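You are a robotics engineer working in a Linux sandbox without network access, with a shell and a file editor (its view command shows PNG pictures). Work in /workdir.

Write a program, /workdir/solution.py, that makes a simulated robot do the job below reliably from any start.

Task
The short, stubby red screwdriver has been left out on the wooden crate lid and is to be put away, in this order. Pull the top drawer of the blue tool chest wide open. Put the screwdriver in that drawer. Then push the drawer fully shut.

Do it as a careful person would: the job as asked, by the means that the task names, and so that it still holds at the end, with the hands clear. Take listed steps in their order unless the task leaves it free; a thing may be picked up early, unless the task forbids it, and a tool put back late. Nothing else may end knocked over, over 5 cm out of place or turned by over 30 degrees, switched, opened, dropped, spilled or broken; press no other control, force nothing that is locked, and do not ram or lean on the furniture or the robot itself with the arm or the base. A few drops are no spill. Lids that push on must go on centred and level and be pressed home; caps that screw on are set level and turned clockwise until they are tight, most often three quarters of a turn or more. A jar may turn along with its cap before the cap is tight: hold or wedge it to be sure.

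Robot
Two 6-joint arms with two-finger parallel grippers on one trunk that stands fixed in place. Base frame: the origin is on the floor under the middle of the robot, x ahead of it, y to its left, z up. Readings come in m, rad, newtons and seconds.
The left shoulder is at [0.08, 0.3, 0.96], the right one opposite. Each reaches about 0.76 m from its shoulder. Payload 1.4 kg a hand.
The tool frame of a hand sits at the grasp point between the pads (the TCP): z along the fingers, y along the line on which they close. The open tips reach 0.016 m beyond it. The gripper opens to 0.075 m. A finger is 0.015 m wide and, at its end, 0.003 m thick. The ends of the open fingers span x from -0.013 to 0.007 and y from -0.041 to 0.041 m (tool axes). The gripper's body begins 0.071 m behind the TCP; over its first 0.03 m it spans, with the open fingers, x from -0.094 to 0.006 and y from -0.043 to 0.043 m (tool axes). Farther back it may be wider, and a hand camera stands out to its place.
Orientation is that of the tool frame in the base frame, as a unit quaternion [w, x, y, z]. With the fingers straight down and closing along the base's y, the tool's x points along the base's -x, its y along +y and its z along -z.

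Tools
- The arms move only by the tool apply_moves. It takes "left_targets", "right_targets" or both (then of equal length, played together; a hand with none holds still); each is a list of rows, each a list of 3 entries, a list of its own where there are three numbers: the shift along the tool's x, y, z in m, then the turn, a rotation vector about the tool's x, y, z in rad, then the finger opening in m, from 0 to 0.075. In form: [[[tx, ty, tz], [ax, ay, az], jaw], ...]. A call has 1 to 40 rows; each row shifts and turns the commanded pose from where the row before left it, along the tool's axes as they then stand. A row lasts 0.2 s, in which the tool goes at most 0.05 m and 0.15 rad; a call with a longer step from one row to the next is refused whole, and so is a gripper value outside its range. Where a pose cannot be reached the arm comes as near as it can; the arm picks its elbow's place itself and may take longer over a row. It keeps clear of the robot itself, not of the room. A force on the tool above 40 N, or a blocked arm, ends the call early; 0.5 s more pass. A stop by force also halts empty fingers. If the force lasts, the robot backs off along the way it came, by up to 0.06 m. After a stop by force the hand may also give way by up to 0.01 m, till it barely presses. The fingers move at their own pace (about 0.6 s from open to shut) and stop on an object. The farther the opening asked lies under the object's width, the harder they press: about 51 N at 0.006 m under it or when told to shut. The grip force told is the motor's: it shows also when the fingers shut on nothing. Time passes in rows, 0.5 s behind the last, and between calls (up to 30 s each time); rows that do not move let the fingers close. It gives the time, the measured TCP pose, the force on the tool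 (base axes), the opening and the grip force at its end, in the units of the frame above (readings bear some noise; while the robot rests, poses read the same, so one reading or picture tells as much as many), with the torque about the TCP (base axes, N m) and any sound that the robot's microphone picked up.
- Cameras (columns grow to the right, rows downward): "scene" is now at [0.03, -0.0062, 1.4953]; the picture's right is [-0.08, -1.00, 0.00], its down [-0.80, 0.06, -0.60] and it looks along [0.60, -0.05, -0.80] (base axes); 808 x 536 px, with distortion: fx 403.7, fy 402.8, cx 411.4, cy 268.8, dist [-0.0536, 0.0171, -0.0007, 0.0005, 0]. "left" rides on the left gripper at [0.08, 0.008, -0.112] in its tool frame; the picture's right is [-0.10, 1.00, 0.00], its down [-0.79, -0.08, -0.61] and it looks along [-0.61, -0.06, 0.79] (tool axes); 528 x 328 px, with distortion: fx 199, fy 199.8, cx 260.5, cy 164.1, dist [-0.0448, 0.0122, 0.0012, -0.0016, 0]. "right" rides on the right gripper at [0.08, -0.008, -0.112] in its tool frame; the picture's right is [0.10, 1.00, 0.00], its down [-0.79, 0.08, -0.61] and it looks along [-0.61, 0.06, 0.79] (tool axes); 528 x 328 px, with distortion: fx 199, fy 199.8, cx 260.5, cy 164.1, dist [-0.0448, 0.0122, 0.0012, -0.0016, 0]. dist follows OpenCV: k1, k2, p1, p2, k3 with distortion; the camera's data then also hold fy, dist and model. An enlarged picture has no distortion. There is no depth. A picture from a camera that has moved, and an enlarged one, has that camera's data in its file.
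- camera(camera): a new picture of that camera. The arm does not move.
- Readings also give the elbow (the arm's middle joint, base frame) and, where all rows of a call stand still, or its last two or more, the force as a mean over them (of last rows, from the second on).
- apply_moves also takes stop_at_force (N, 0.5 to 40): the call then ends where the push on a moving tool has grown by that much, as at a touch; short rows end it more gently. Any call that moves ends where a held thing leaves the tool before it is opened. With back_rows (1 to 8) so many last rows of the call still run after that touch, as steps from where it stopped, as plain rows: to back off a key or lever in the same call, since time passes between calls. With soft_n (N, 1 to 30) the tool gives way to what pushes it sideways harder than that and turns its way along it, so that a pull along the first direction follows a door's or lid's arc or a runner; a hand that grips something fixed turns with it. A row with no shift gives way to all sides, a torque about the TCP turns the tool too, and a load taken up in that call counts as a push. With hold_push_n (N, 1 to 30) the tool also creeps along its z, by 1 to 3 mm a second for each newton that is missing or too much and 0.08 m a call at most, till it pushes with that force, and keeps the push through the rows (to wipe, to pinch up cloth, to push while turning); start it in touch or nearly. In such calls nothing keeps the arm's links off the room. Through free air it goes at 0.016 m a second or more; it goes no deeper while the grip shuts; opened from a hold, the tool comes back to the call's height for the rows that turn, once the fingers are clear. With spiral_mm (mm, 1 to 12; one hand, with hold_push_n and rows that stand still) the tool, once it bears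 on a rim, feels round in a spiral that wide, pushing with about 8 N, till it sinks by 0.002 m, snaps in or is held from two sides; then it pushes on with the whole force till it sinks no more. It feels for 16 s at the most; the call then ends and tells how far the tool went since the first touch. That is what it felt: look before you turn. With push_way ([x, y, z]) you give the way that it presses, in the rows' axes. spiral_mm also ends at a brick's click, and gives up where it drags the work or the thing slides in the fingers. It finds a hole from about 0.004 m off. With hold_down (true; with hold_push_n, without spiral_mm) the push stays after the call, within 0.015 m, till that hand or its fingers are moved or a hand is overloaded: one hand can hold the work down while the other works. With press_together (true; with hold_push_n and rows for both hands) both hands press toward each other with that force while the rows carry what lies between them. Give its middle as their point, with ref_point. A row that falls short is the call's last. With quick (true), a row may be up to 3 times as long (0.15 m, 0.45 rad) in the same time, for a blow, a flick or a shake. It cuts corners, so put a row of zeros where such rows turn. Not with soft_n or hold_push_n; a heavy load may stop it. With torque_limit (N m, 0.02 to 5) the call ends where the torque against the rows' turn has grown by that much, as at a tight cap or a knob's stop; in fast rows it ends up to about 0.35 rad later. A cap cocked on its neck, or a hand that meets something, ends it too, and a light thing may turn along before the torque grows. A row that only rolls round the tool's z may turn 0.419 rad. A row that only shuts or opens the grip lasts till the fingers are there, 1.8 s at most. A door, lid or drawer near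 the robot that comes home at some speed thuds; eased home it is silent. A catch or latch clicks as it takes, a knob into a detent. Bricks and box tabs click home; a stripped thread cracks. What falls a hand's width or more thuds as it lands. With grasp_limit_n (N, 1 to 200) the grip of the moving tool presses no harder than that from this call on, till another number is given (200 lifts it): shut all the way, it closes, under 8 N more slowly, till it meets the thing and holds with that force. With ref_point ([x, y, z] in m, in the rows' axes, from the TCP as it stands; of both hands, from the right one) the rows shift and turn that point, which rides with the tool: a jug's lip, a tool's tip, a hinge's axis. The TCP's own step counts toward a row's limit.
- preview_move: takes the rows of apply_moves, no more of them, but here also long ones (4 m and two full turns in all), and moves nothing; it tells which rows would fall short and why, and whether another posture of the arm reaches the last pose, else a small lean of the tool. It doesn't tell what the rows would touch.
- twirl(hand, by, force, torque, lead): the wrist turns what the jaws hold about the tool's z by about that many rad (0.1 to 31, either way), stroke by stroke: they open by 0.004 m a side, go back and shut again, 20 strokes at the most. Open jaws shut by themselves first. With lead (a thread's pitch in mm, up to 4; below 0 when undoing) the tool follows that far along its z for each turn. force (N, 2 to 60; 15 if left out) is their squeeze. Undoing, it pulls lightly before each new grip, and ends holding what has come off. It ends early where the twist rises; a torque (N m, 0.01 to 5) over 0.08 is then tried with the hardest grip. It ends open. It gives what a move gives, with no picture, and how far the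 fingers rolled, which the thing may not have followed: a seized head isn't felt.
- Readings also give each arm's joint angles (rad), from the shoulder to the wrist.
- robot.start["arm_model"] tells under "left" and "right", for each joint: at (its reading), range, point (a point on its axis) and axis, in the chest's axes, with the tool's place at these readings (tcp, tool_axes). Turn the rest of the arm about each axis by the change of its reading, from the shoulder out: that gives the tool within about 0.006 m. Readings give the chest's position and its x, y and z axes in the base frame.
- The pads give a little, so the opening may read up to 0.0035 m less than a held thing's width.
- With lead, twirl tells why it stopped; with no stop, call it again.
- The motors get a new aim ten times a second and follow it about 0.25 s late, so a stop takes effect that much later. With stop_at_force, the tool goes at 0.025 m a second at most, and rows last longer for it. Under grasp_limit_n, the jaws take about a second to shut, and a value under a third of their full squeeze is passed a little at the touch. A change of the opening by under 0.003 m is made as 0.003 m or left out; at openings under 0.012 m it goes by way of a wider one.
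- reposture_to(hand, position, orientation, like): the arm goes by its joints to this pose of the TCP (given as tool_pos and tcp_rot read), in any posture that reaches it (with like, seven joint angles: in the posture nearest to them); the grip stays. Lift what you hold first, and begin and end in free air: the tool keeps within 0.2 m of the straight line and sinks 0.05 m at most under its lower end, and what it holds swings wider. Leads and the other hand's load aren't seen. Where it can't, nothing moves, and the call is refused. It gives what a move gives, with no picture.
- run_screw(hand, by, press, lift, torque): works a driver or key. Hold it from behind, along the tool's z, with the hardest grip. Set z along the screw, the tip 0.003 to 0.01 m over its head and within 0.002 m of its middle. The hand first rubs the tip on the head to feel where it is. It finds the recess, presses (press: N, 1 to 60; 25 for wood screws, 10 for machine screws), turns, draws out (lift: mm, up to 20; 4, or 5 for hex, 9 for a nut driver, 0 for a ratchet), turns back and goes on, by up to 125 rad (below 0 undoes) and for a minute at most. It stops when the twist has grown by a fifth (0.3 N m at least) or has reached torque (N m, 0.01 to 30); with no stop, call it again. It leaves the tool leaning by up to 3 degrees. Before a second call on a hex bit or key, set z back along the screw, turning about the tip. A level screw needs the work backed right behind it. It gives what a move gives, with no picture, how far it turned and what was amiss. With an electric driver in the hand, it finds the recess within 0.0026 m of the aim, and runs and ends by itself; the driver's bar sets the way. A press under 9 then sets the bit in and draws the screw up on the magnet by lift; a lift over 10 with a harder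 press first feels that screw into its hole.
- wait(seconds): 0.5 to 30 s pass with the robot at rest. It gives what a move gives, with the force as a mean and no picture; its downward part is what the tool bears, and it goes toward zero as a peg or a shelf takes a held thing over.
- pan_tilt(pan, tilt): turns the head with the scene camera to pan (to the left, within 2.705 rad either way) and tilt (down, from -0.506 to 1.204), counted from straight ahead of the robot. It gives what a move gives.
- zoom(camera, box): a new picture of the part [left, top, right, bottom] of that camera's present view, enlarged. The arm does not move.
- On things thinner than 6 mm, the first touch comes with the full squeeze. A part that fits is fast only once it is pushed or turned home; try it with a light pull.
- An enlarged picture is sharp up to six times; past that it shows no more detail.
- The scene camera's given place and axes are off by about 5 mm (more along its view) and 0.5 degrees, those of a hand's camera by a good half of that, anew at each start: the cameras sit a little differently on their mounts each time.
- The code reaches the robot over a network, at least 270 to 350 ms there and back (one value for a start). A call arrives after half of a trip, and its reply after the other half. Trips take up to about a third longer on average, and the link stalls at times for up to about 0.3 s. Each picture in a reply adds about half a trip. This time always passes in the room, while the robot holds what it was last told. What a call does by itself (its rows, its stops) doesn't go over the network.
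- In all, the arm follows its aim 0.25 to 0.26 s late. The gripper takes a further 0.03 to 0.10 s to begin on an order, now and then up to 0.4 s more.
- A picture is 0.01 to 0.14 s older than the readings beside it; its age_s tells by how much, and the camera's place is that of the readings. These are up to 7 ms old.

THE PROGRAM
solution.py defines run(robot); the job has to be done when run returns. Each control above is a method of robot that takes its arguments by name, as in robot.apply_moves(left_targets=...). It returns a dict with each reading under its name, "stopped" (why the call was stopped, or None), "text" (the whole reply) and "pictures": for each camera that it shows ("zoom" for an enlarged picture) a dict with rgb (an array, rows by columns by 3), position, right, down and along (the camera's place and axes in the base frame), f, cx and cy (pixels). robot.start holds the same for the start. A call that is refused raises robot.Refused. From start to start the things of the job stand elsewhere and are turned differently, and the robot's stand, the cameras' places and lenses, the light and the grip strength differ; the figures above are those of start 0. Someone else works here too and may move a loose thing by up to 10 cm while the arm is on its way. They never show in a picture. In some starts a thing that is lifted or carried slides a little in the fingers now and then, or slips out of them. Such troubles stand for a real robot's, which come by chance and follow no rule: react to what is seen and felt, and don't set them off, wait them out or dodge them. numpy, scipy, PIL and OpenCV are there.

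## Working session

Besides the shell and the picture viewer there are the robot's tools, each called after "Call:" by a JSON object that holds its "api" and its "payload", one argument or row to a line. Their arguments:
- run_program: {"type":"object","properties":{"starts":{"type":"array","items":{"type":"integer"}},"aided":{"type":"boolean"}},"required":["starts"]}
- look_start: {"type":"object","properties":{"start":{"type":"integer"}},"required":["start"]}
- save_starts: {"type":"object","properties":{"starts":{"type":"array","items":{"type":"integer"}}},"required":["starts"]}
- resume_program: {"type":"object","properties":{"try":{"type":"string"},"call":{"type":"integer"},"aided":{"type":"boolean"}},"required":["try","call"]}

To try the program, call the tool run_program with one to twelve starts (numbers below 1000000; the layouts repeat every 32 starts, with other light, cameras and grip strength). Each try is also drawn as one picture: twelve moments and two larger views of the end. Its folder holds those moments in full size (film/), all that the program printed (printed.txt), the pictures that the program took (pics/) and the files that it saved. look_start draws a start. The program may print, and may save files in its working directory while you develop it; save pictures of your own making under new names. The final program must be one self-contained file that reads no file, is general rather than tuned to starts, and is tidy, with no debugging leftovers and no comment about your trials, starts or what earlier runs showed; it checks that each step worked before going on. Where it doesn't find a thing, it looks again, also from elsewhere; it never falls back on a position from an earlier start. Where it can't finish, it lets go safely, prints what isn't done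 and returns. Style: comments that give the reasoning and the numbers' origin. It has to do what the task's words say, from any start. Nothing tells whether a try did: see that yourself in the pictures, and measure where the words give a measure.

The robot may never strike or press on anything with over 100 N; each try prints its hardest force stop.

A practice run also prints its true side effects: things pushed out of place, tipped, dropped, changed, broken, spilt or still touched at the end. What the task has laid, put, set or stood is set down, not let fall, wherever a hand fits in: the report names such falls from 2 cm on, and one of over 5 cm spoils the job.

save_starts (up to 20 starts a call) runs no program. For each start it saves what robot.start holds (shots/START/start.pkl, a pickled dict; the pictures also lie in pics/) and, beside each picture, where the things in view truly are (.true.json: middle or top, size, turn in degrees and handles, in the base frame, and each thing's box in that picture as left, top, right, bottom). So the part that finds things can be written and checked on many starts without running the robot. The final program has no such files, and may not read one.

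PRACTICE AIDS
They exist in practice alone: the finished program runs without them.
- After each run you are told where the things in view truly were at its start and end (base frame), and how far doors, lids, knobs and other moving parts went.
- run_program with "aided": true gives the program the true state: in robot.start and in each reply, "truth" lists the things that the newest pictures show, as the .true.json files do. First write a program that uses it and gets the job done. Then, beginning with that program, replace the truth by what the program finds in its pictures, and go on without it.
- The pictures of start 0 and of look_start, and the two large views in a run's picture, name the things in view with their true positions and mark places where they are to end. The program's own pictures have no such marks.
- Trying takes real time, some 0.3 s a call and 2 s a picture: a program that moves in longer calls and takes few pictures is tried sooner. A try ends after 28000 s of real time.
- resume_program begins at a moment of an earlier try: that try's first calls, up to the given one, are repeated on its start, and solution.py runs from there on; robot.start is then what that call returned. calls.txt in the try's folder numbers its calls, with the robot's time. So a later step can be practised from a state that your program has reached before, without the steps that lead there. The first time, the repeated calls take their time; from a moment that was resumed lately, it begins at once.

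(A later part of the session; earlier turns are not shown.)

View /workdir/runs/033_start390/film.png

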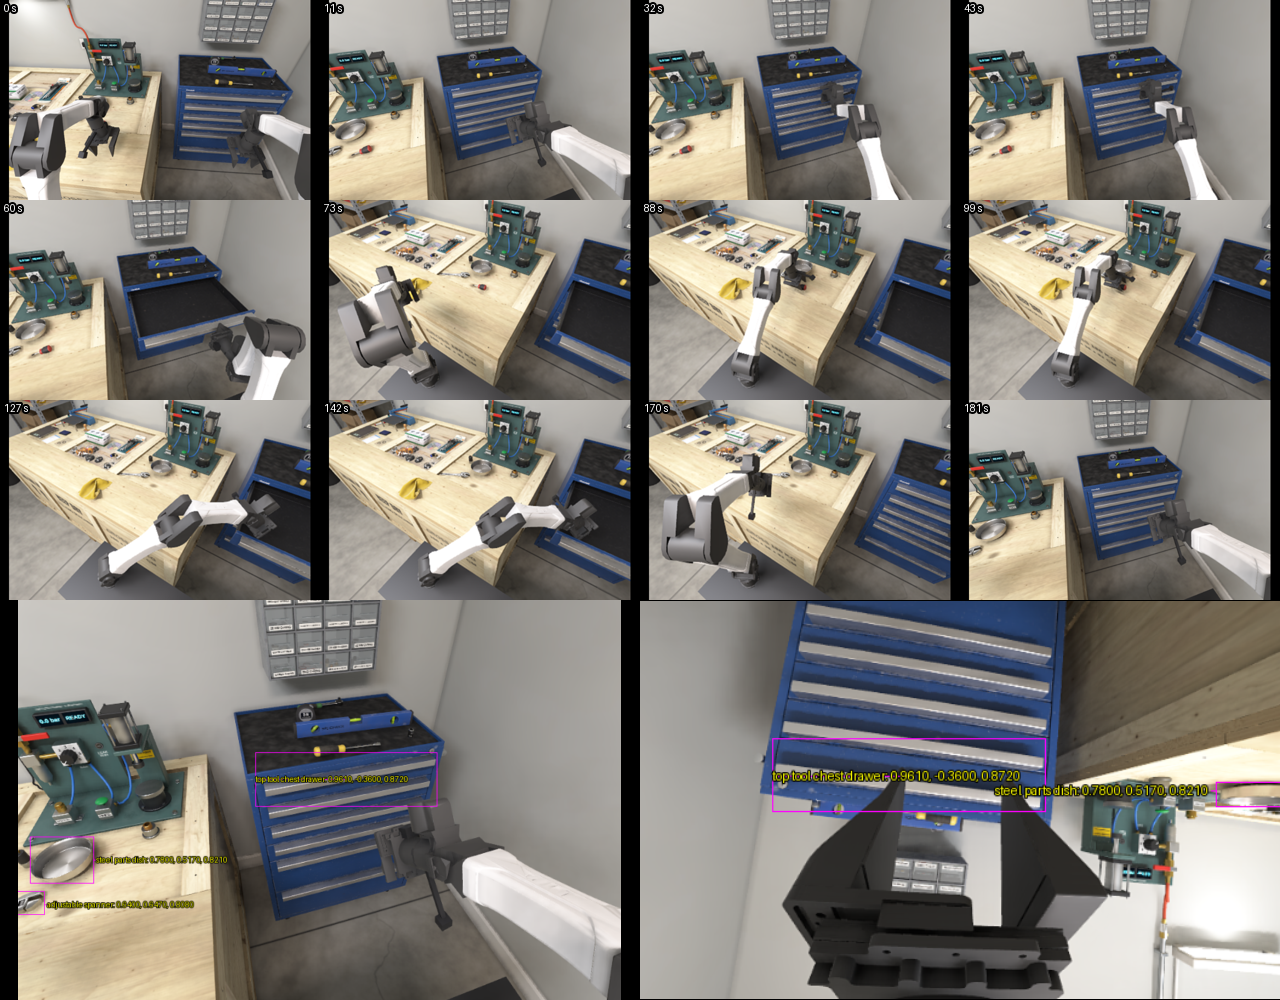

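Call:
{"api": "run_program", "payload": {
  "starts": [396,397,398,399,400,401,402,403,404,405]
}}

```text
start 396: the program ran to its end; ended at 173 s after 100 calls; force stops 0; side effects: none; picture: runs/034_start396/film.png
truly, at the start (base frame, m): top tool chest drawer middle [0.961, -0.36, 0.872], slid to 0.0 (shut 0.0, open 0.375); stubby screwdriver middle [0.662, 0.379, 0.816], turned 71.0 degrees; adjustable spanner middle [0.683, 0.61, 0.808], turned -65.0 degrees
truly, at the end (base frame, m): top tool chest drawer middle [0.961, -0.36, 0.872], slid to 0.0001 (shut 0.0, open 0.375); stubby screwdriver middle [0.952, -0.117, 0.869], turned -80.0 degrees; adjustable spanner middle [0.683, 0.61, 0.808], turned -65.0 degrees
truly, parts that move: top tool chest drawer slides from 0 (shut) to 375 (open) mm: 0 at the start, 0 to 375 on the way, 0.1 at the end; second tool chest drawer slides from 0 (shut) to 375 (open) mm: 0 at the start, 0 to 0 on the way, 0 at the end; third tool chest drawer slides from 0 (shut) to 375 (open) mm: 0 at the start, 0 to 0 on the way, 0 at the end; fourth tool chest drawer slides from 0 (shut) to 375 (open) mm: 0 at the start, 0 to 0 on the way, 0 at the end; bronze bush slides from 0 (shut) to 12 (open) mm: 0 at the start, 0 to 0 on the way, 0 at the end; press button slides from 0 (shut) to 6 (open) mm: -0 at the start, -0 to -0 on the way, -0 at the end; press ram slides from 0 (shut) to 60 (open) mm: -0 at the start, -0 to -0 on the way, -0 at the end
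The screwdriver is in the top drawer, and the drawer is shut.

start 397: the program ran to its end; ended at 179 s after 100 calls; force stops 0; side effects: none; picture: runs/034_start397/film.png
truly, at the start (base frame, m): top tool chest drawer middle [0.961, -0.26, 0.872], slid to 0.0 (shut 0.0, open 0.375); stubby screwdriver middle [0.7, 0.32, 0.816], turned 8.0 degrees
truly, at the end (base frame, m): top tool chest drawer middle [0.961, -0.26, 0.872], slid to 0.0001 (shut 0.0, open 0.375); stubby screwdriver middle [0.946, -0.037, 0.868], turned -95.0 degrees; adjustable spanner middle [0.64, 0.75, 0.808], turned -65.0 degrees
truly, parts that move: top tool chest drawer slides from 0 (shut) to 375 (open) mm: 0 at the start, 0 to 375 on the way, 0.1 at the end; second tool chest drawer slides from 0 (shut) to 375 (open) mm: 0 at the start, 0 to 0 on the way, 0 at the end; third tool chest drawer slides from 0 (shut) to 375 (open) mm: 0 at the start, 0 to 0 on the way, 0 at the end; fourth tool chest drawer slides from 0 (shut) to 375 (open) mm: 0 at the start, 0 to 0 on the way, 0 at the end; bronze bush slides from 0 (shut) to 12 (open) mm: 0 at the start, 0 to 0 on the way, 0 at the end; press ram slides from 0 (shut) to 60 (open) mm: -0 at the start, -0 to -0 on the way, -0 at the end; press button slides from 0 (shut) to 6 (open) mm: -0 at the start, -0 to -0 on the way, -0 at the end
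The screwdriver is in the top drawer, and the drawer is shut.

start 398: the program ran to its end; ended at 161 s after 88 calls; force stops 0; side effects: none; picture: runs/034_start398/film.png
truly, at the start (base frame, m): top tool chest drawer middle [0.961, -0.26, 0.872], slid to 0.0 (shut 0.0, open 0.375); stubby screwdriver middle [0.65, 0.422, 0.816], turned 103.0 degrees; adjustable spanner middle [0.64, 0.681, 0.808], turned -65.0 degrees
truly, at the end (base frame, m): top tool chest drawer middle [0.961, -0.26, 0.872], slid to 0.0001 (shut 0.0, open 0.375); stubby screwdriver middle [1.01, -0.04, 0.869], turned -96.0 degrees; adjustable spanner middle [0.64, 0.681, 0.808], turned -65.0 degrees
truly, parts that move: top tool chest drawer slides from 0 (shut) to 375 (open) mm: 0 at the start, 0 to 375 on the way, 0.1 at the end; second tool chest drawer slides from 0 (shut) to 375 (open) mm: 0 at the start, 0 to 0 on the way, 0 at the end; third tool chest drawer slides from 0 (shut) to 375 (open) mm: 0 at the start, 0 to 0 on the way, 0 at the end; fourth tool chest drawer slides from 0 (shut) to 375 (open) mm: 0 at the start, 0 to 0 on the way, 0 at the end; bronze bush slides from 0 (shut) to 12 (open) mm: 0 at the start, 0 to 0 on the way, 0 at the end; press button slides from 0 (shut) to 6 (open) mm: -0 at the start, -0 to -0 on the way, -0 at the end; press ram slides from 0 (shut) to 60 (open) mm: -0 at the start, -0 to -0 on the way, -0 at the end
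The screwdriver is in the top drawer, and the drawer is shut.

start 399: the program ran to its end; ended at 198 s after 117 calls; force stops 0; side effects: none; picture: runs/034_start399/film.png
truly, at the start (base frame, m): top tool chest drawer middle [0.961, -0.21, 0.872], slid to 0.0 (shut 0.0, open 0.375); stubby screwdriver middle [0.627, 0.548, 0.816], turned 64.0 degrees
truly, at the end (base frame, m): top tool chest drawer middle [0.961, -0.21, 0.872], slid to 0.0005 (shut 0.0, open 0.375); stubby screwdriver middle [0.975, 0.032, 0.869], turned -46.0 degrees
truly, parts that move: top tool chest drawer slides from 0 (shut) to 375 (open) mm: 0 at the start, 0 to 375 on the way, 0.5 at the end; second tool chest drawer slides from 0 (shut) to 375 (open) mm: 0 at the start, 0 to 0 on the way, 0 at the end; third tool chest drawer slides from 0 (shut) to 375 (open) mm: 0 at the start, 0 to 0 on the way, 0 at the end; fourth tool chest drawer slides from 0 (shut) to 375 (open) mm: 0 at the start, 0 to 0 on the way, 0 at the end; bronze bush slides from 0 (shut) to 12 (open) mm: 0 at the start, 0 to 0 on the way, 0 at the end; press button slides from 0 (shut) to 6 (open) mm: -0 at the start, -0 to -0 on the way, -0 at the end; press ram slides from 0 (shut) to 60 (open) mm: -0 at the start, -0 to -0 on the way, -0 at the end
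The screwdriver is in the top drawer, and the drawer is shut.

start 400: the program ran to its end; ended at 213 s after 119 calls; force stops 1, the hardest at 40 N; side effects: none; picture: runs/034_start400/film.png
truly, at the start (base frame, m): top tool chest drawer middle [0.961, -0.36, 0.872], slid to 0.0 (shut 0.0, open 0.375); stubby screwdriver middle [0.747, 0.319, 0.816], turned -162.0 degrees; adjustable spanner middle [0.685, 0.61, 0.808], turned -65.0 degrees
truly, at the end (base frame, m): top tool chest drawer middle [0.961, -0.36, 0.872], slid to 0.0002 (shut 0.0, open 0.375); stubby screwdriver middle [0.988, -0.107, 0.869], turned 73.0 degrees; adjustable spanner middle [0.685, 0.61, 0.808], turned -65.0 degrees
truly, parts that move: top tool chest drawer slides from 0 (shut) to 375 (open) mm: 0 at the start, 0 to 375 on the way, 0.2 at the end; second tool chest drawer slides from 0 (shut) to 375 (open) mm: 0 at the start, 0 to 0 on the way, 0 at the end; third tool chest drawer slides from 0 (shut) to 375 (open) mm: 0 at the start, 0 to 0 on the way, 0 at the end; fourth tool chest drawer slides from 0 (shut) to 375 (open) mm: 0 at the start, 0 to 0 on the way, 0 at the end; bronze bush slides from 0 (shut) to 12 (open) mm: 0 at the start, 0 to 0 on the way, 0 at the end; press button slides from 0 (shut) to 6 (open) mm: -0 at the start, -0 to -0 on the way, -0 at the end; press ram slides from 0 (shut) to 60 (open) mm: -0 at the start, -0 to -0 on the way, -0 at the end; pressure knob turns from 0 (shut) to 270 (open) degrees: 0 at the start, 0 to 0 on the way, 0 at the end
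The screwdriver is in the top drawer, and the drawer is shut.

start 401: the program ran to its end; ended at 165 s after 101 calls; force stops 0; side effects: none; picture: runs/034_start401/film.png
truly, at the start (base frame, m): top tool chest drawer middle [0.961, -0.21, 0.872], slid to 0.0 (shut 0.0, open 0.375); stubby screwdriver middle [0.661, 0.393, 0.816], turned 170.0 degrees
truly, at the end (base frame, m): top tool chest drawer middle [0.961, -0.21, 0.872], slid to 0.0001 (shut 0.0, open 0.375); stubby screwdriver middle [0.928, 0.029, 0.869], turned 104.0 degrees
truly, parts that move: top tool chest drawer slides from 0 (shut) to 375 (open) mm: 0 at the start, 0 to 375 on the way, 0.1 at the end; second tool chest drawer slides from 0 (shut) to 375 (open) mm: 0 at the start, 0 to 0 on the way, 0 at the end; third tool chest drawer slides from 0 (shut) to 375 (open) mm: 0 at the start, 0 to 0 on the way, 0 at the end; fourth tool chest drawer slides from 0 (shut) to 375 (open) mm: 0 at the start, 0 to 0 on the way, 0 at the end; bronze bush slides from 0 (shut) to 12 (open) mm: 0 at the start, 0 to 0 on the way, 0 at the end; press ram slides from 0 (shut) to 60 (open) mm: -0 at the start, -0 to -0 on the way, -0 at the end; press button slides from 0 (shut) to 6 (open) mm: -0 at the start, -0 to -0 on the way, -0 at the end
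The screwdriver is in the top drawer, and the drawer is shut.

start 402: the program ran to its end; ended at 152 s after 86 calls; force stops 0; side effects: none; picture: runs/034_start402/film.png
truly, at the start (base frame, m): top tool chest drawer middle [0.961, -0.26, 0.872], slid to 0.0 (shut 0.0, open 0.375); adjustable spanner middle [0.64, 0.676, 0.808], turned -65.0 degrees
truly, at the end (base frame, m): top tool chest drawer middle [0.961, -0.26, 0.872], slid to 0.0001 (shut 0.0, open 0.375); stubby screwdriver middle [0.932, -0.05, 0.868], turned -14.0 degrees; adjustable spanner middle [0.64, 0.676, 0.808], turned -65.0 degrees; steel parts dish middle [0.78, 0.546, 0.821], turned -90.0 degrees
truly, parts that move: top tool chest drawer slides from 0 (shut) to 375 (open) mm: 0 at the start, 0 to 375 on the way, 0.1 at the end; second tool chest drawer slides from 0 (shut) to 375 (open) mm: 0 at the start, 0 to 0 on the way, 0 at the end; third tool chest drawer slides from 0 (shut) to 375 (open) mm: 0 at the start, 0 to 0 on the way, 0 at the end; fourth tool chest drawer slides from 0 (shut) to 375 (open) mm: 0 at the start, 0 to 0 on the way, 0 at the end; bronze bush slides from 0 (shut) to 12 (open) mm: 0 at the start, 0 to 0 on the way, 0 at the end; press button slides from 0 (shut) to 6 (open) mm: -0 at the start, -0 to -0 on the way, -0 at the end; press ram slides from 0 (shut) to 60 (open) mm: -0 at the start, -0 to -0 on the way, -0 at the end
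The screwdriver is in the top drawer, and the drawer is shut.

start 403: the program ran to its end; ended at 151 s after 85 calls; force stops 0; side effects: none; picture: runs/034_start403/film.png
truly, at the start (base frame, m): top tool chest drawer middle [0.961, -0.21, 0.872], slid to 0.0 (shut 0.0, open 0.375); stubby screwdriver middle [0.69, 0.412, 0.816], turned 44.0 degrees
truly, at the end (base frame, m): top tool chest drawer middle [0.961, -0.21, 0.872], slid to 0.0001 (shut 0.0, open 0.375); stubby screwdriver middle [0.964, 0.016, 0.868], turned -80.0 degrees
truly, parts that move: top tool chest drawer slides from 0 (shut) to 375 (open) mm: 0 at the start, 0 to 375 on the way, 0.1 at the end; second tool chest drawer slides from 0 (shut) to 375 (open) mm: 0 at the start, 0 to 0 on the way, 0 at the end; third tool chest drawer slides from 0 (shut) to 375 (open) mm: 0 at the start, 0 to 0 on the way, 0 at the end; fourth tool chest drawer slides from 0 (shut) to 375 (open) mm: 0 at the start, 0 to 0 on the way, 0 at the end; bronze bush slides from 0 (shut) to 12 (open) mm: 0 at the start, 0 to 0 on the way, 0 at the end; press ram slides from 0 (shut) to 60 (open) mm: -0 at the start, -0 to -0 on the way, -0 at the end; press button slides from 0 (shut) to 6 (open) mm: -0 at the start, -0 to -0 on the way, -0 at the end
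The screwdriver is in the top drawer, and the drawer is shut.

start 404: the program ran to its end; ended at 169 s after 104 calls; force stops 0; side effects: none; picture: runs/034_start404/film.png
truly, at the start (base frame, m): top tool chest drawer middle [0.961, -0.26, 0.872], slid to 0.0 (shut 0.0, open 0.375); stubby screwdriver middle [0.664, 0.502, 0.816], turned -144.0 degrees
truly, at the end (base frame, m): top tool chest drawer middle [0.961, -0.26, 0.872], slid to 0.0002 (shut 0.0, open 0.375); stubby screwdriver middle [0.924, 0.005, 0.869], turned 139.0 degrees; adjustable spanner middle [0.679, 0.71, 0.808], turned -65.0 degrees
truly, parts that move: top tool chest drawer slides from 0 (shut) to 375 (open) mm: 0 at the start, 0 to 375 on the way, 0.2 at the end; second tool chest drawer slides from 0 (shut) to 375 (open) mm: 0 at the start, 0 to 0 on the way, 0 at the end; third tool chest drawer slides from 0 (shut) to 375 (open) mm: 0 at the start, 0 to 0 on the way, 0 at the end; fourth tool chest drawer slides from 0 (shut) to 375 (open) mm: 0 at the start, 0 to 0 on the way, 0 at the end; bronze bush slides from 0 (shut) to 12 (open) mm: 0 at the start, 0 to 0 on the way, 0 at the end; press button slides from 0 (shut) to 6 (open) mm: -0 at the start, -0 to -0 on the way, -0 at the end; press ram slides from 0 (shut) to 60 (open) mm: -0 at the start, -0 to -0 on the way, -0 at the end; pressure knob turns from 0 (shut) to 270 (open) degrees: 0 at the start, 0 to 0 on the way, 0 at the end
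The screwdriver is in the top drawer, and the drawer is shut.

start 405: the program ran to its end; ended at 169 s after 105 calls; force stops 0; side effects: none; picture: runs/034_start405/film.png
truly, at the start (base frame, m): top tool chest drawer middle [0.961, -0.21, 0.872], slid to 0.0 (shut 0.0, open 0.375); stubby screwdriver middle [0.688, 0.38, 0.816], turned -38.0 degrees
truly, at the end (base frame, m): top tool chest drawer middle [0.961, -0.21, 0.872], slid to 0.0002 (shut 0.0, open 0.375); stubby screwdriver middle [0.979, -0.001, 0.869], turned -47.0 degrees
truly, parts that move: top tool chest drawer slides from 0 (shut) to 375 (open) mm: 0 at the start, 0 to 375 on the way, 0.2 at the end; second tool chest drawer slides from 0 (shut) to 375 (open) mm: 0 at the start, 0 to 0 on the way, 0 at the end; third tool chest drawer slides from 0 (shut) to 375 (open) mm: 0 at the start, 0 to 0 on the way, 0 at the end; fourth tool chest drawer slides from 0 (shut) to 375 (open) mm: 0 at the start, 0 to 0 on the way, 0 at the end; bronze bush slides from 0 (shut) to 12 (open) mm: 0 at the start, 0 to 0 on the way, 0 at the end; press button slides from 0 (shut) to 6 (open) mm: -0 at the start, -0 to -0 on the way, -0 at the end; press ram slides from 0 (shut) to 60 (open) mm: -0 at the start, -0 to -0 on the way, -0 at the end
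The screwdriver is in the top drawer, and the drawer is shut.
```

Call:
{"api": "run_program", "payload": {
  "starts": [406,407,408,409,410,411,412,413,414,415]
}}

```text
start 406: the program ran to its end; ended at 155 s after 89 calls; force stops 0; side effects: none; picture: runs/035_start406/film.png
truly, at the start (base frame, m): top tool chest drawer middle [0.961, -0.26, 0.872], slid to 0.0 (shut 0.0, open 0.375)
truly, at the end (base frame, m): top tool chest drawer middle [0.961, -0.26, 0.872], slid to 0.0001 (shut 0.0, open 0.375); stubby screwdriver middle [0.954, -0.16, 0.869], turned -80.0 degrees
truly, parts that move: top tool chest drawer slides from 0 (shut) to 375 (open) mm: 0 at the start, 0 to 375 on the way, 0.1 at the end; second tool chest drawer slides from 0 (shut) to 375 (open) mm: 0 at the start, 0 to 0 on the way, 0 at the end; third tool chest drawer slides from 0 (shut) to 375 (open) mm: 0 at the start, 0 to 0 on the way, 0 at the end; fourth tool chest drawer slides from 0 (shut) to 375 (open) mm: 0 at the start, 0 to 0 on the way, 0 at the end; bronze bush slides from 0 (shut) to 12 (open) mm: 0 at the start, 0 to 0 on the way, 0 at the end; press button slides from 0 (shut) to 6 (open) mm: -0 at the start, -0 to -0 on the way, -0 at the end; press ram slides from 0 (shut) to 60 (open) mm: -0 at the start, -0 to -0 on the way, -0 at the end; pressure knob turns from 0 (shut) to 270 (open) degrees: 0 at the start, 0 to 0 on the way, 0 at the end
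The screwdriver is in the top drawer, and the drawer is shut.

start 407: the program ran to its end; ended at 179 s after 105 calls; force stops 0; side effects: none; picture: runs/035_start407/film.png
truly, at the start (base frame, m): top tool chest drawer middle [0.861, -0.26, 0.872], slid to 0.0 (shut 0.0, open 0.375); stubby screwdriver middle [0.657, 0.382, 0.816], turned -168.0 degrees; bronze bush middle [0.75, 0.4, 0.832], slid to 0.0 (shut 0.0, open 0.012); rod gland middle [0.75, 0.4, 0.815], turned -90.0 degrees; nut driver middle [0.785, -0.262, 0.975], turned -91.0 degrees; steel parts dish middle [0.733, 0.58, 0.821], turned -90.0 degrees; adjustable spanner middle [0.593, 0.71, 0.808], turned -65.0 degrees
truly, at the end (base frame, m): top tool chest drawer middle [0.861, -0.26, 0.872], slid to 0.0 (shut 0.0, open 0.375); stubby screwdriver middle [0.845, -0.111, 0.868], turned 101.0 degrees; adjustable spanner middle [0.593, 0.71, 0.808], turned -65.0 degrees; nut driver middle [0.785, -0.262, 0.975], turned -91.0 degrees; bronze bush middle [0.75, 0.4, 0.832], slid to 0.0 (shut 0.0, open 0.012); steel parts dish middle [0.733, 0.58, 0.821], turned -90.0 degrees; rod gland middle [0.75, 0.4, 0.815], turned -90.0 degrees
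truly, parts that move: top tool chest drawer slides from 0 (shut) to 375 (open) mm: 0 at the start, 0 to 375 on the way, 0 at the end; bronze bush slides from 0 (shut) to 12 (open) mm: 0 at the start, 0 to 0 on the way, 0 at the end; second tool chest drawer slides from 0 (shut) to 375 (open) mm: 0 at the start, 0 to 0 on the way, 0 at the end; third tool chest drawer slides from 0 (shut) to 375 (open) mm: 0 at the start, 0 to 0 on the way, 0 at the end; fourth tool chest drawer slides from 0 (shut) to 375 (open) mm: 0 at the start, 0 to 0 on the way, 0 at the end; press button slides from 0 (shut) to 6 (open) mm: -0 at the start, -0 to -0 on the way, -0 at the end; press ram slides from 0 (shut) to 60 (open) mm: -0 at the start, -0 to -0 on the way, -0 at the end; pressure knob turns from 0 (shut) to 270 (open) degrees: 0 at the start, 0 to 0 on the way, 0 at the end
The screwdriver is in the top drawer, and the drawer is shut.

start 408: the program ran to its end; ended at 153 s after 87 calls; force stops 0; side effects: none; picture: runs/035_start408/film.png
truly, at the start (base frame, m): top tool chest drawer middle [0.911, -0.21, 0.872], slid to 0.0 (shut 0.0, open 0.375); stubby screwdriver middle [0.564, 0.506, 0.816], turned 105.0 degrees; bronze bush middle [0.8, 0.45, 0.832], slid to 0.0 (shut 0.0, open 0.012); rod gland middle [0.8, 0.45, 0.815], turned -90.0 degrees
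truly, at the end (base frame, m): top tool chest drawer middle [0.911, -0.21, 0.872], slid to 0.0001 (shut 0.0, open 0.375); stubby screwdriver middle [0.915, 0.008, 0.869], turned -85.0 degrees; nut driver middle [0.835, -0.212, 0.975], turned -91.0 degrees; adjustable spanner middle [0.656, 0.76, 0.808], turned -65.0 degrees
truly, parts that move: top tool chest drawer slides from 0 (shut) to 375 (open) mm: 0 at the start, 0 to 375 on the way, 0.1 at the end; bronze bush slides from 0 (shut) to 12 (open) mm: 0 at the start, 0 to 0 on the way, 0 at the end; second tool chest drawer slides from 0 (shut) to 375 (open) mm: 0 at the start, 0 to 0 on the way, 0 at the end; third tool chest drawer slides from 0 (shut) to 375 (open) mm: 0 at the start, 0 to 0 on the way, 0 at the end; fourth tool chest drawer slides from 0 (shut) to 375 (open) mm: 0 at the start, 0 to 0 on the way, 0 at the end; press button slides from 0 (shut) to 6 (open) mm: -0 at the start, -0 to -0 on the way, -0 at the end; press ram slides from 0 (shut) to 60 (open) mm: -0 at the start, -0 to -0 on the way, -0 at the end
The screwdriver is in the top drawer, and the drawer is shut.

start 409: the program ran to its end; ended at 154 s after 92 calls; force stops 0; side effects: none; picture: runs/035_start409/film.png
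truly, at the start (base frame, m): top tool chest drawer middle [0.911, -0.26, 0.872], slid to 0.0 (shut 0.0, open 0.375); stubby screwdriver middle [0.604, 0.502, 0.816], turned -43.0 degrees; bronze bush middle [0.8, 0.4, 0.832], slid to 0.0 (shut 0.0, open 0.012); rod gland middle [0.8, 0.4, 0.815], turned -90.0 degrees; nut driver middle [0.835, -0.262, 0.975], turned -91.0 degrees
truly, at the end (base frame, m): top tool chest drawer middle [0.911, -0.26, 0.872], slid to 0.0001 (shut 0.0, open 0.375); stubby screwdriver middle [0.917, -0.058, 0.869], turned -47.0 degrees; adjustable spanner middle [0.612, 0.71, 0.808], turned -65.0 degrees; nut driver middle [0.835, -0.262, 0.975], turned -91.0 degrees; steel parts dish middle [0.752, 0.58, 0.821], turned -90.0 degrees
truly, parts that move: top tool chest drawer slides from 0 (shut) to 375 (open) mm: 0 at the start, 0 to 375 on the way, 0.1 at the end; bronze bush slides from 0 (shut) to 12 (open) mm: 0 at the start, 0 to 0 on the way, 0 at the end; second tool chest drawer slides from 0 (shut) to 375 (open) mm: 0 at the start, 0 to 0 on the way, 0 at the end; third tool chest drawer slides from 0 (shut) to 375 (open) mm: 0 at the start, 0 to 0 on the way, 0 at the end; fourth tool chest drawer slides from 0 (shut) to 375 (open) mm: 0 at the start, 0 to 0 on the way, 0 at the end; press button slides from 0 (shut) to 6 (open) mm: -0 at the start, -0 to -0 on the way, -0 at the end; press ram slides from 0 (shut) to 60 (open) mm: -0 at the start, -0 to -0 on the way, -0 at the end
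The screwdriver is in the top drawer, and the drawer is shut.

start 410: the program ran to its end; ended at 166 s after 97 calls; force stops 0; side effects: none; picture: runs/035_start410/film.png
truly, at the start (base frame, m): top tool chest drawer middle [0.911, -0.26, 0.872], slid to 0.0 (shut 0.0, open 0.375); bronze bush middle [0.8, 0.4, 0.832], slid to 0.0 (shut 0.0, open 0.012); rod gland middle [0.8, 0.4, 0.815], turned -90.0 degrees; nut driver middle [0.835, -0.262, 0.975], turned -91.0 degrees
truly, at the end (base frame, m): top tool chest drawer middle [0.911, -0.26, 0.872], slid to 0.0 (shut 0.0, open 0.375); stubby screwdriver middle [0.91, -0.081, 0.868], turned 100.0 degrees; adjustable spanner middle [0.643, 0.71, 0.808], turned -65.0 degrees; nut driver middle [0.835, -0.262, 0.975], turned -91.0 degrees
truly, parts that move: top tool chest drawer slides from 0 (shut) to 375 (open) mm: 0 at the start, 0 to 375 on the way, 0 at the end; bronze bush slides from 0 (shut) to 12 (open) mm: 0 at the start, 0 to 0 on the way, 0 at the end; second tool chest drawer slides from 0 (shut) to 375 (open) mm: 0 at the start, 0 to 0 on the way, 0 at the end; third tool chest drawer slides from 0 (shut) to 375 (open) mm: 0 at the start, 0 to 0 on the way, 0 at the end; fourth tool chest drawer slides from 0 (shut) to 375 (open) mm: 0 at the start, 0 to 0 on the way, 0 at the end; press button slides from 0 (shut) to 6 (open) mm: -0 at the start, -0 to -0 on the way, -0 at the end; press ram slides from 0 (shut) to 60 (open) mm: -0 at the start, -0 to -0 on the way, -0 at the end; pressure knob turns from 0 (shut) to 270 (open) degrees: 0 at the start, 0 to 0 on the way, 0 at the end
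The screwdriver is in the top drawer, and the drawer is shut.

start 411: the program ran to its end; ended at 162 s after 95 calls; force stops 1, the hardest at 40 N; side effects: none; picture: runs/035_start411/film.png
truly, at the start (base frame, m): top tool chest drawer middle [0.961, -0.26, 0.872], slid to 0.0 (shut 0.0, open 0.375); stubby screwdriver middle [0.703, 0.421, 0.816], turned 83.0 degrees
truly, at the end (base frame, m): top tool chest drawer middle [0.961, -0.26, 0.872], slid to -0.0 (shut 0.0, open 0.375); stubby screwdriver middle [0.971, -0.031, 0.868], turned -87.0 degrees; adjustable spanner middle [0.674, 0.71, 0.808], turned -65.0 degrees
truly, parts that move: top tool chest drawer slides from 0 (shut) to 375 (open) mm: 0 at the start, 0 to 375 on the way, -0 at the end; second tool chest drawer slides from 0 (shut) to 375 (open) mm: 0 at the start, 0 to 0 on the way, 0 at the end; third tool chest drawer slides from 0 (shut) to 375 (open) mm: 0 at the start, 0 to 0 on the way, 0 at the end; fourth tool chest drawer slides from 0 (shut) to 375 (open) mm: 0 at the start, 0 to 0 on the way, 0 at the end; bronze bush slides from 0 (shut) to 12 (open) mm: 0 at the start, 0 to 0 on the way, 0 at the end; press button slides from 0 (shut) to 6 (open) mm: -0 at the start, -0 to -0 on the way, -0 at the end; press ram slides from 0 (shut) to 60 (open) mm: -0 at the start, -0 to -0 on the way, -0 at the end
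The screwdriver is in the top drawer, and the drawer is shut.

start 412: the program ran to its end; ended at 158 s after 89 calls; force stops 0; side effects: none; picture: runs/035_start412/film.png
truly, at the start (base frame, m): top tool chest drawer middle [0.961, -0.26, 0.872], slid to 0.0 (shut 0.0, open 0.375); stubby screwdriver middle [0.63, 0.431, 0.816], turned -18.0 degrees
truly, at the end (base frame, m): top tool chest drawer middle [0.961, -0.26, 0.872], slid to 0.0001 (shut 0.0, open 0.375); stubby screwdriver middle [0.999, -0.04, 0.868], turned -80.0 degrees; adjustable spanner middle [0.64, 0.739, 0.808], turned -65.0 degrees
truly, parts that move: top tool chest drawer slides from 0 (shut) to 375 (open) mm: 0 at the start, 0 to 375 on the way, 0.1 at the end; second tool chest drawer slides from 0 (shut) to 375 (open) mm: 0 at the start, 0 to 0 on the way, 0 at the end; third tool chest drawer slides from 0 (shut) to 375 (open) mm: 0 at the start, 0 to 0 on the way, 0 at the end; fourth tool chest drawer slides from 0 (shut) to 375 (open) mm: 0 at the start, 0 to 0 on the way, 0 at the end; bronze bush slides from 0 (shut) to 12 (open) mm: 0 at the start, 0 to 0 on the way, 0 at the end; press button slides from 0 (shut) to 6 (open) mm: -0 at the start, -0 to -0 on the way, -0 at the end; press ram slides from 0 (shut) to 60 (open) mm: -0 at the start, -0 to -0 on the way, -0 at the end
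The screwdriver is in the top drawer, and the drawer is shut.

start 413: the program ran to its end; ended at 163 s after 101 calls; force stops 0; side effects: none; picture: runs/035_start413/film.png
truly, at the start (base frame, m): top tool chest drawer middle [0.961, -0.26, 0.872], slid to 0.0 (shut 0.0, open 0.375); stubby screwdriver middle [0.71, 0.355, 0.816], turned 38.0 degrees; adjustable spanner middle [0.64, 0.677, 0.808], turned -65.0 degrees
truly, at the end (base frame, m): top tool chest drawer middle [0.961, -0.26, 0.872], slid to 0.0 (shut 0.0, open 0.375); stubby screwdriver middle [0.952, -0.033, 0.868], turned -68.0 degrees; adjustable spanner middle [0.64, 0.677, 0.808], turned -65.0 degrees
truly, parts that move: top tool chest drawer slides from 0 (shut) to 375 (open) mm: 0 at the start, 0 to 375 on the way, 0 at the end; second tool chest drawer slides from 0 (shut) to 375 (open) mm: 0 at the start, 0 to 0 on the way, 0 at the end; third tool chest drawer slides from 0 (shut) to 375 (open) mm: 0 at the start, 0 to 0 on the way, 0 at the end; fourth tool chest drawer slides from 0 (shut) to 375 (open) mm: 0 at the start, 0 to 0 on the way, 0 at the end; bronze bush slides from 0 (shut) to 12 (open) mm: 0 at the start, 0 to 0 on the way, 0 at the end; press ram slides from 0 (shut) to 60 (open) mm: -0 at the start, -0 to -0 on the way, -0 at the end; press button slides from 0 (shut) to 6 (open) mm: -0 at the start, -0 to -0 on the way, -0 at the end
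The screwdriver is in the top drawer, and the drawer is shut.

start 414: the program ran to its end; ended at 182 s after 110 calls; force stops 0; side effects: none; picture: runs/035_start414/film.png
truly, at the start (base frame, m): top tool chest drawer middle [0.961, -0.26, 0.872], slid to 0.0 (shut 0.0, open 0.375); stubby screwdriver middle [0.66, 0.356, 0.816], turned -150.0 degrees; adjustable spanner middle [0.64, 0.671, 0.808], turned -65.0 degrees
truly, at the end (base frame, m): top tool chest drawer middle [0.961, -0.26, 0.872], slid to 0.0001 (shut 0.0, open 0.375); stubby screwdriver middle [0.984, -0.038, 0.868], turned 105.0 degrees; adjustable spanner middle [0.64, 0.671, 0.808], turned -65.0 degrees; steel parts dish middle [0.78, 0.541, 0.821], turned -90.0 degrees
truly, parts that move: top tool chest drawer slides from 0 (shut) to 375 (open) mm: 0 at the start, 0 to 375 on the way, 0.1 at the end; second tool chest drawer slides from 0 (shut) to 375 (open) mm: 0 at the start, 0 to 0 on the way, 0 at the end; third tool chest drawer slides from 0 (shut) to 375 (open) mm: 0 at the start, 0 to 0 on the way, 0 at the end; fourth tool chest drawer slides from 0 (shut) to 375 (open) mm: 0 at the start, 0 to 0 on the way, 0 at the end; bronze bush slides from 0 (shut) to 12 (open) mm: 0 at the start, 0 to 0 on the way, 0 at the end; press button slides from 0 (shut) to 6 (open) mm: -0 at the start, -0 to -0 on the way, -0 at the end; press ram slides from 0 (shut) to 60 (open) mm: -0 at the start, -0 to -0 on the way, -0 at the end
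The screwdriver is in the top drawer, and the drawer is shut.

start 415: the program ran to its end; ended at 160 s after 92 calls; force stops 0; side effects: none; picture: runs/035_start415/film.png
truly, at the start (base frame, m): top tool chest drawer middle [0.911, -0.26, 0.872], slid to 0.0 (shut 0.0, open 0.375); stubby screwdriver middle [0.625, 0.343, 0.816], turned 82.0 degrees; bronze bush middle [0.8, 0.4, 0.832], slid to 0.0 (shut 0.0, open 0.012); rod gland middle [0.8, 0.4, 0.815], turned -90.0 degrees; nut driver middle [0.835, -0.262, 0.975], turned -91.0 degrees
truly, at the end (base frame, m): top tool chest drawer middle [0.911, -0.26, 0.872], slid to -0.0 (shut 0.0, open 0.375); stubby screwdriver middle [0.899, -0.052, 0.868], turned -88.0 degrees; adjustable spanner middle [0.628, 0.71, 0.808], turned -65.0 degrees; nut driver middle [0.835, -0.262, 0.975], turned -91.0 degrees
truly, parts that move: top tool chest drawer slides from 0 (shut) to 375 (open) mm: 0 at the start, 0 to 375 on the way, -0 at the end; bronze bush slides from 0 (shut) to 12 (open) mm: 0 at the start, 0 to 0 on the way, 0 at the end; second tool chest drawer slides from 0 (shut) to 375 (open) mm: 0 at the start, 0 to 0 on the way, 0 at the end; third tool chest drawer slides from 0 (shut) to 375 (open) mm: 0 at the start, 0 to 0 on the way, 0 at the end; fourth tool chest drawer slides from 0 (shut) to 375 (open) mm: 0 at the start, 0 to 0 on the way, 0 at the end; press ram slides from 0 (shut) to 60 (open) mm: -0 at the start, -0 to -0 on the way, -0 at the end; press button slides from 0 (shut) to 6 (open) mm: -0 at the start, -0 to -0 on the way, -0 at the end
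The screwdriver is in the top drawer, and the drawer is shut.
```

```bash
cd /workdir; awk '{printf "%s:%s:%s  ", $1,$2,substr($4,1,5)}' runs/034_start400/calls.txt | fold -w 200
```

```text
1:4.8:apply  2:8.6:apply  3:10.1:pan_t  4:10.4:camer  5:11.6:zoom  6:13.8:apply  7:20.5:apply  8:20.8:camer  9:22.9:apply  10:24.1:apply  11:25.2:apply  12:26.2:apply  13:27.3:apply  14:28.4:apply  15
:29.4:apply  16:30.5:apply  17:31.5:apply  18:32.6:apply  19:33.6:apply  20:34.7:apply  21:35.9:apply  22:37.2:apply  23:38.3:apply  24:40.1:apply  25:45.4:apply  26:46.8:apply  27:47.9:apply  28:48.9
:apply  29:50.0:apply  30:51.0:apply  31:52.1:apply  32:53.2:apply  33:54.2:apply  34:55.3:apply  35:56.4:apply  36:57.4:apply  37:58.9:apply  38:60.8:pan_t  39:61.1:camer  40:61.7:zoom  41:69.6:apply
  42:69.9:camer  43:70.4:zoom  44:77.7:apply  45:79.1:pan_t  46:79.4:camer  47:80.0:zoom  48:87.5:apply  49:87.9:camer  50:88.4:zoom  51:91.0:apply  52:92.2:apply  53:93.5:apply  54:94.5:apply  55:95.
6:apply  56:96.7:apply  57:97.7:apply  58:98.8:apply  59:99.8:apply  60:100.2:camer  61:100.7:zoom  62:102.4:apply  63:103.4:apply  64:104.5:apply  65:105.5:apply  66:107.4:apply  67:110.3:apply  68:1
16.4:apply  69:117.8:pan_t  70:118.1:camer  71:118.7:zoom  72:126.6:apply  73:126.9:camer  74:127.4:zoom  75:129.8:apply  76:131.3:apply  77:132.6:apply  78:133.6:apply  79:134.7:apply  80:135.7:apply
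  81:136.8:apply  82:137.8:apply  83:138.9:apply  84:139.2:camer  85:139.8:zoom  86:142.2:apply  87:145.0:apply  88:145.3:camer  89:145.9:zoom  90:155.7:apply  91:156.1:camer  92:156.6:zoom  93:159.8:
apply  94:161.3:apply  95:162.5:apply  96:164.2:apply  97:165.2:apply  98:166.3:apply  99:167.3:apply  100:168.4:apply  101:169.5:apply  102:171.3:apply  103:175.8:apply  104:176.1:camer  105:183.8:ap
ply  106:189.0:apply  107:190.5:apply  108:191.6:apply  109:192.6:apply  110:193.7:apply  111:195.0:apply  112:196.3:apply  113:197.6:apply  114:200.3:apply  115:202.6:apply  116:209.4:apply  117:211.
3:pan_t  118:211.7:camer  119:212.6:zoom  
```

View /workdir/runs/034_start400/film.png

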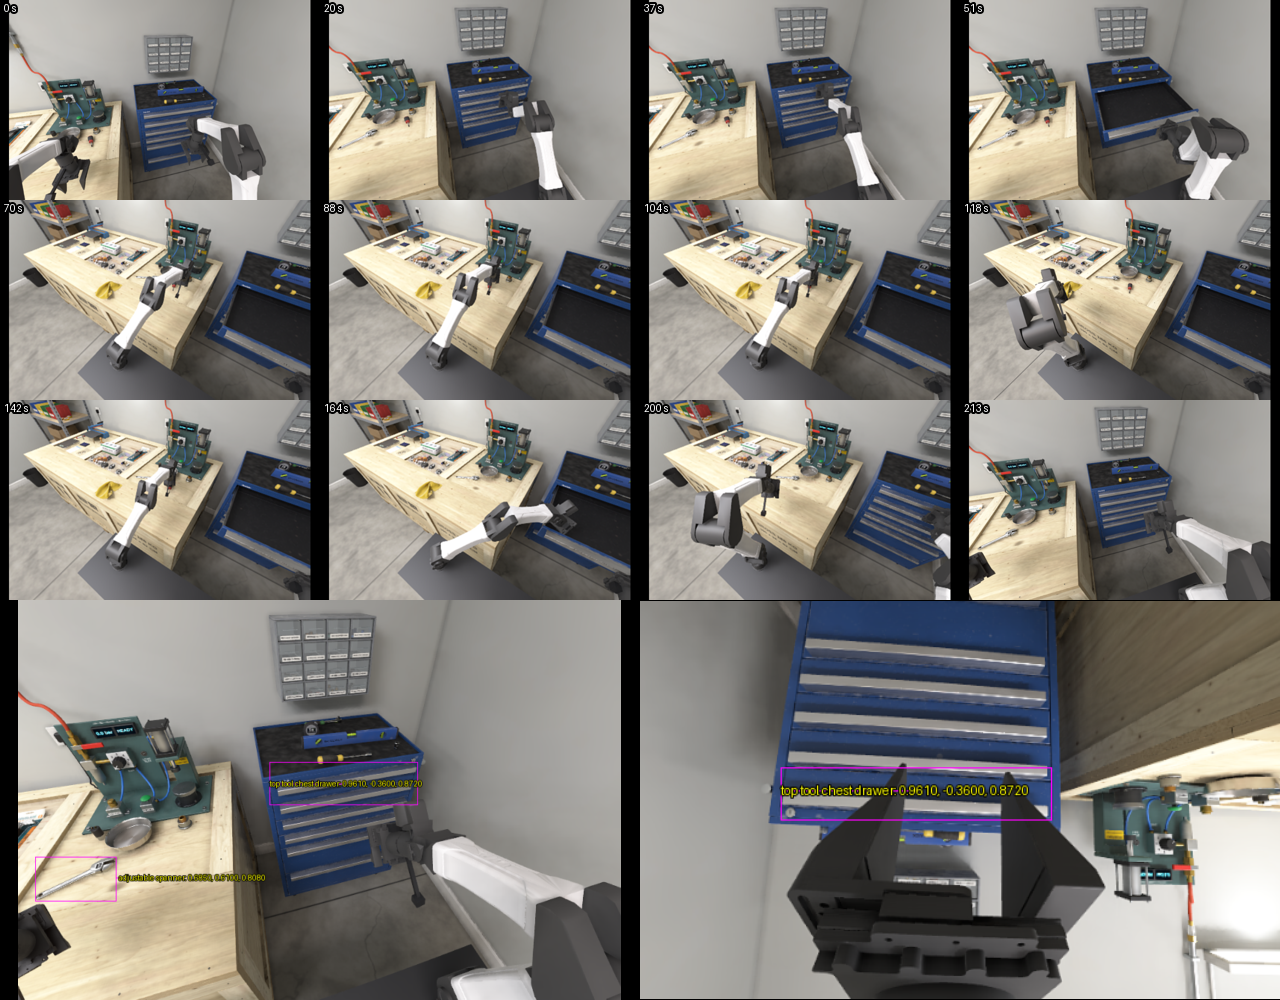

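```bash
cd /workdir; for d in runs/033_* runs/034_* runs/035_*; do python3 - "$d" <<'E'
import sys
d=sys.argv[1]
L=[l.split() for l in open(d+'/calls.txt')]
s=''.join({'apply_moves':'.','pan_tilt':'P','camera':'c','zoom':'z'}[l[3]] for l in L)
print(d[5:],s)
E
done; awk '{printf "%s:%s:%s  ", $1,$2,substr($4,1,3)}' runs/035_start411/calls.txt | fold -w 200
```

```text
033_start384 ..Pcz..c...........................Pcz.cz..........cz...cz.cz...........c............Pcz
033_start385 ..Pcz..c..............................Pcz.cz...........cz...cz.cz...........c............Pcz
033_start386 ..Pcz..c................................Pcz.cz...........cz....Pcz.cz............cz...cz.cz...............c............Pcz
033_start387 ..Pcz..c................................Pcz.cz..........cz......cz..cz..............c.............Pcz
033_start388 ..Pcz..c.................................Pcz.cz.Pcz.cz.........cz..cz.cz...........c.............Pcz
033_start389 ..Pcz..c......................Pcz.cz..........cz........cz.cz................c............Pcz
033_start390 ..Pcz..c.....................................Pcz.cz............cz...cz..cz...........c............Pcz
033_start391 ..Pcz..c..............................Pcz.cz.cz........cz.....cz.cz.............c.............Pcz
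033_start392 ..Pcz..c....................................Pcz.cz.......cz......cz.cz..............c............Pcz
033_start393 ..Pcz..c..............................Pcz.cz.......cz..cz..cz..................c............Pcz
033_start394 ..Pcz..c........................Pcz.cz.......cz...cz.cz.................c............Pcz
033_start395 ..Pcz..c.........................Pcz.cz.........cz......cz.cz................c............Pcz
034_start396 ..Pcz..c.............................Pcz.cz.........cz.........cz.cz................c............Pcz
034_start397 ..Pcz..c.......................Pcz.cz.......cz.............cz....cz.cz.cz...........c............Pcz
034_start398 ..Pcz..c..........................Pcz.cz.......cz...cz..cz..............c............Pcz
034_start399 ..Pcz..c...............................Pcz.cz.Pcz.cz............cz.....cz.cz.cz...................c...............Pcz
034_start400 ..Pcz..c.............................Pcz.cz.Pcz.cz.........cz.......Pcz.cz.........cz..cz.cz...........c............Pcz
034_start401 ..Pcz..c.............................Pcz.cz.........cz........cz.cz.................c.............Pcz
034_start402 ..Pcz..c.......................Pcz.cz.........cz...cz.cz..............c............Pcz
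034_start403 ..Pcz..c.......................Pcz.cz.......cz....cz.cz..............c............Pcz
034_start404 ..Pcz..c...............................Pcz.cz..........cz......cz.cz....................c............Pcz
034_start405 ..Pcz..c..............................Pcz.cz.........cz.........cz.cz....................c............Pcz
035_start406 ..Pcz..c...............................Pcz.cz.......cz...cz.cz...........c............Pcz
035_start407 ..Pcz..c.........................Pcz.cz.Pcz.cz.............cz........cz.cz...............c............Pcz
035_start408 ..Pcz..c........................Pcz.cz.......cz....cz..cz..............c............Pcz
035_start409 ..Pcz..c.........................Pcz.cz..........cz..cz.cz..................c............Pcz
035_start410 ..Pcz..c................................Pcz.cz...........cz...cz.cz.............c.............Pcz
035_start411 ..Pcz..c............................Pcz.cz.........cz...cz..cz................c.............Pcz
035_start412 ..Pcz..c......................Pcz.cz........cz........cz.cz..............c............Pcz
035_start413 ..Pcz..c..............................Pcz.cz...........cz......cz.cz................c.............Pcz
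035_start414 ..Pcz..c..........................Pcz.cz.Pcz.cz...........cz..cz.cz...........................c............Pcz
035_start415 ..Pcz..c.............................Pcz.cz........cz..cz..cz...............c............Pcz
1:4.8:app  2:8.6:app  3:10.2:pan  4:10.5:cam  5:11.4:zoo  6:13.7:app  7:20.1:app  8:20.5:cam  9:22.5:app  10:23.8:app  11:24.8:app  12:25.9:app  13:26.9:app  14:27.9:app  15:29.0:app  16:30.0:app  17:
31.1:app  18:32.1:app  19:33.2:app  20:34.2:app  21:35.5:app  22:36.8:app  23:37.8:app  24:39.7:app  25:44.9:app  26:46.4:app  27:47.4:app  28:48.4:app  29:49.5:app  30:50.5:app  31:51.6:app  32:52.6:
app  33:53.7:app  34:54.7:app  35:55.8:app  36:57.2:app  37:59.1:pan  38:59.5:cam  39:60.0:zoo  40:67.2:app  41:67.5:cam  42:68.0:zoo  43:70.6:app  44:71.9:app  45:73.1:app  46:74.1:app  47:75.4:app  
48:76.4:app  49:77.5:app  50:78.5:app  51:79.5:app  52:79.9:cam  53:80.4:zoo  54:81.9:app  55:82.9:app  56:85.2:app  57:85.5:cam  58:86.0:zoo  59:98.7:app  60:100.1:app  61:100.5:cam  62:101.0:zoo  63
:104.2:app  64:105.7:app  65:106.9:app  66:108.2:app  67:109.2:app  68:110.3:app  69:111.3:app  70:112.4:app  71:113.4:app  72:114.5:app  73:115.5:app  74:116.5:app  75:117.6:app  76:118.7:app  77:120
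.3:app  78:124.7:app  79:125.1:cam  80:132.1:app  81:137.4:app  82:138.8:app  83:139.9:app  84:140.9:app  85:142.0:app  86:143.6:app  87:144.9:app  88:146.1:app  89:147.4:app  90:149.2:app  91:151.7:a
pp  92:158.1:app  93:160.0:pan  94:160.4:cam  95:161.2:zoo  
```

View /workdir/runs/035_start411/film.png

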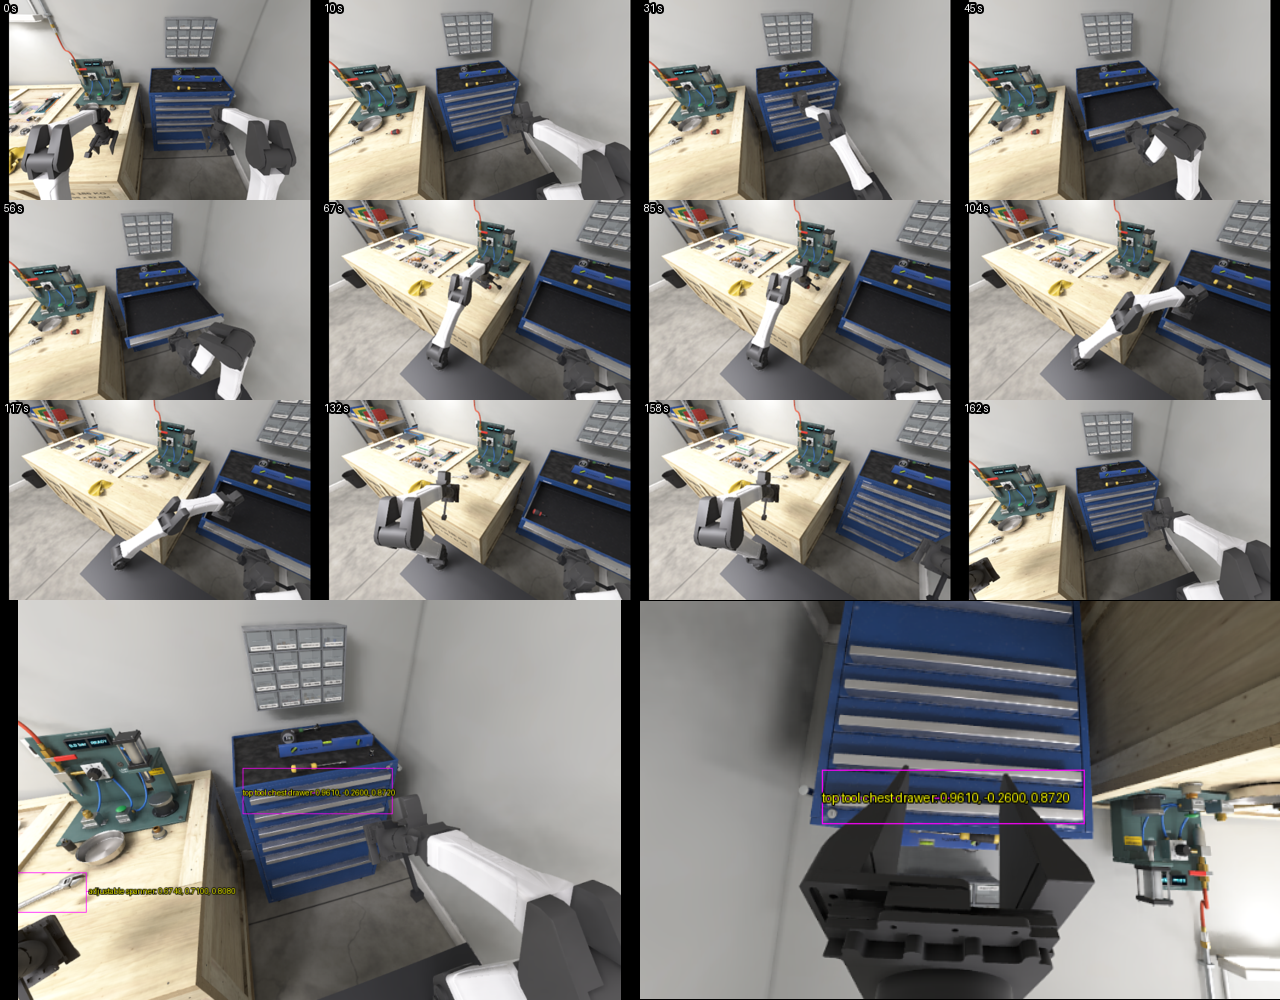

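```bash
cd /workdir; cat > solution.py <<'E'
def run(robot):
    print(robot.start.get("stopped"))
    print(robot.start["text"][:900])
E
```

```text
(no output)
```

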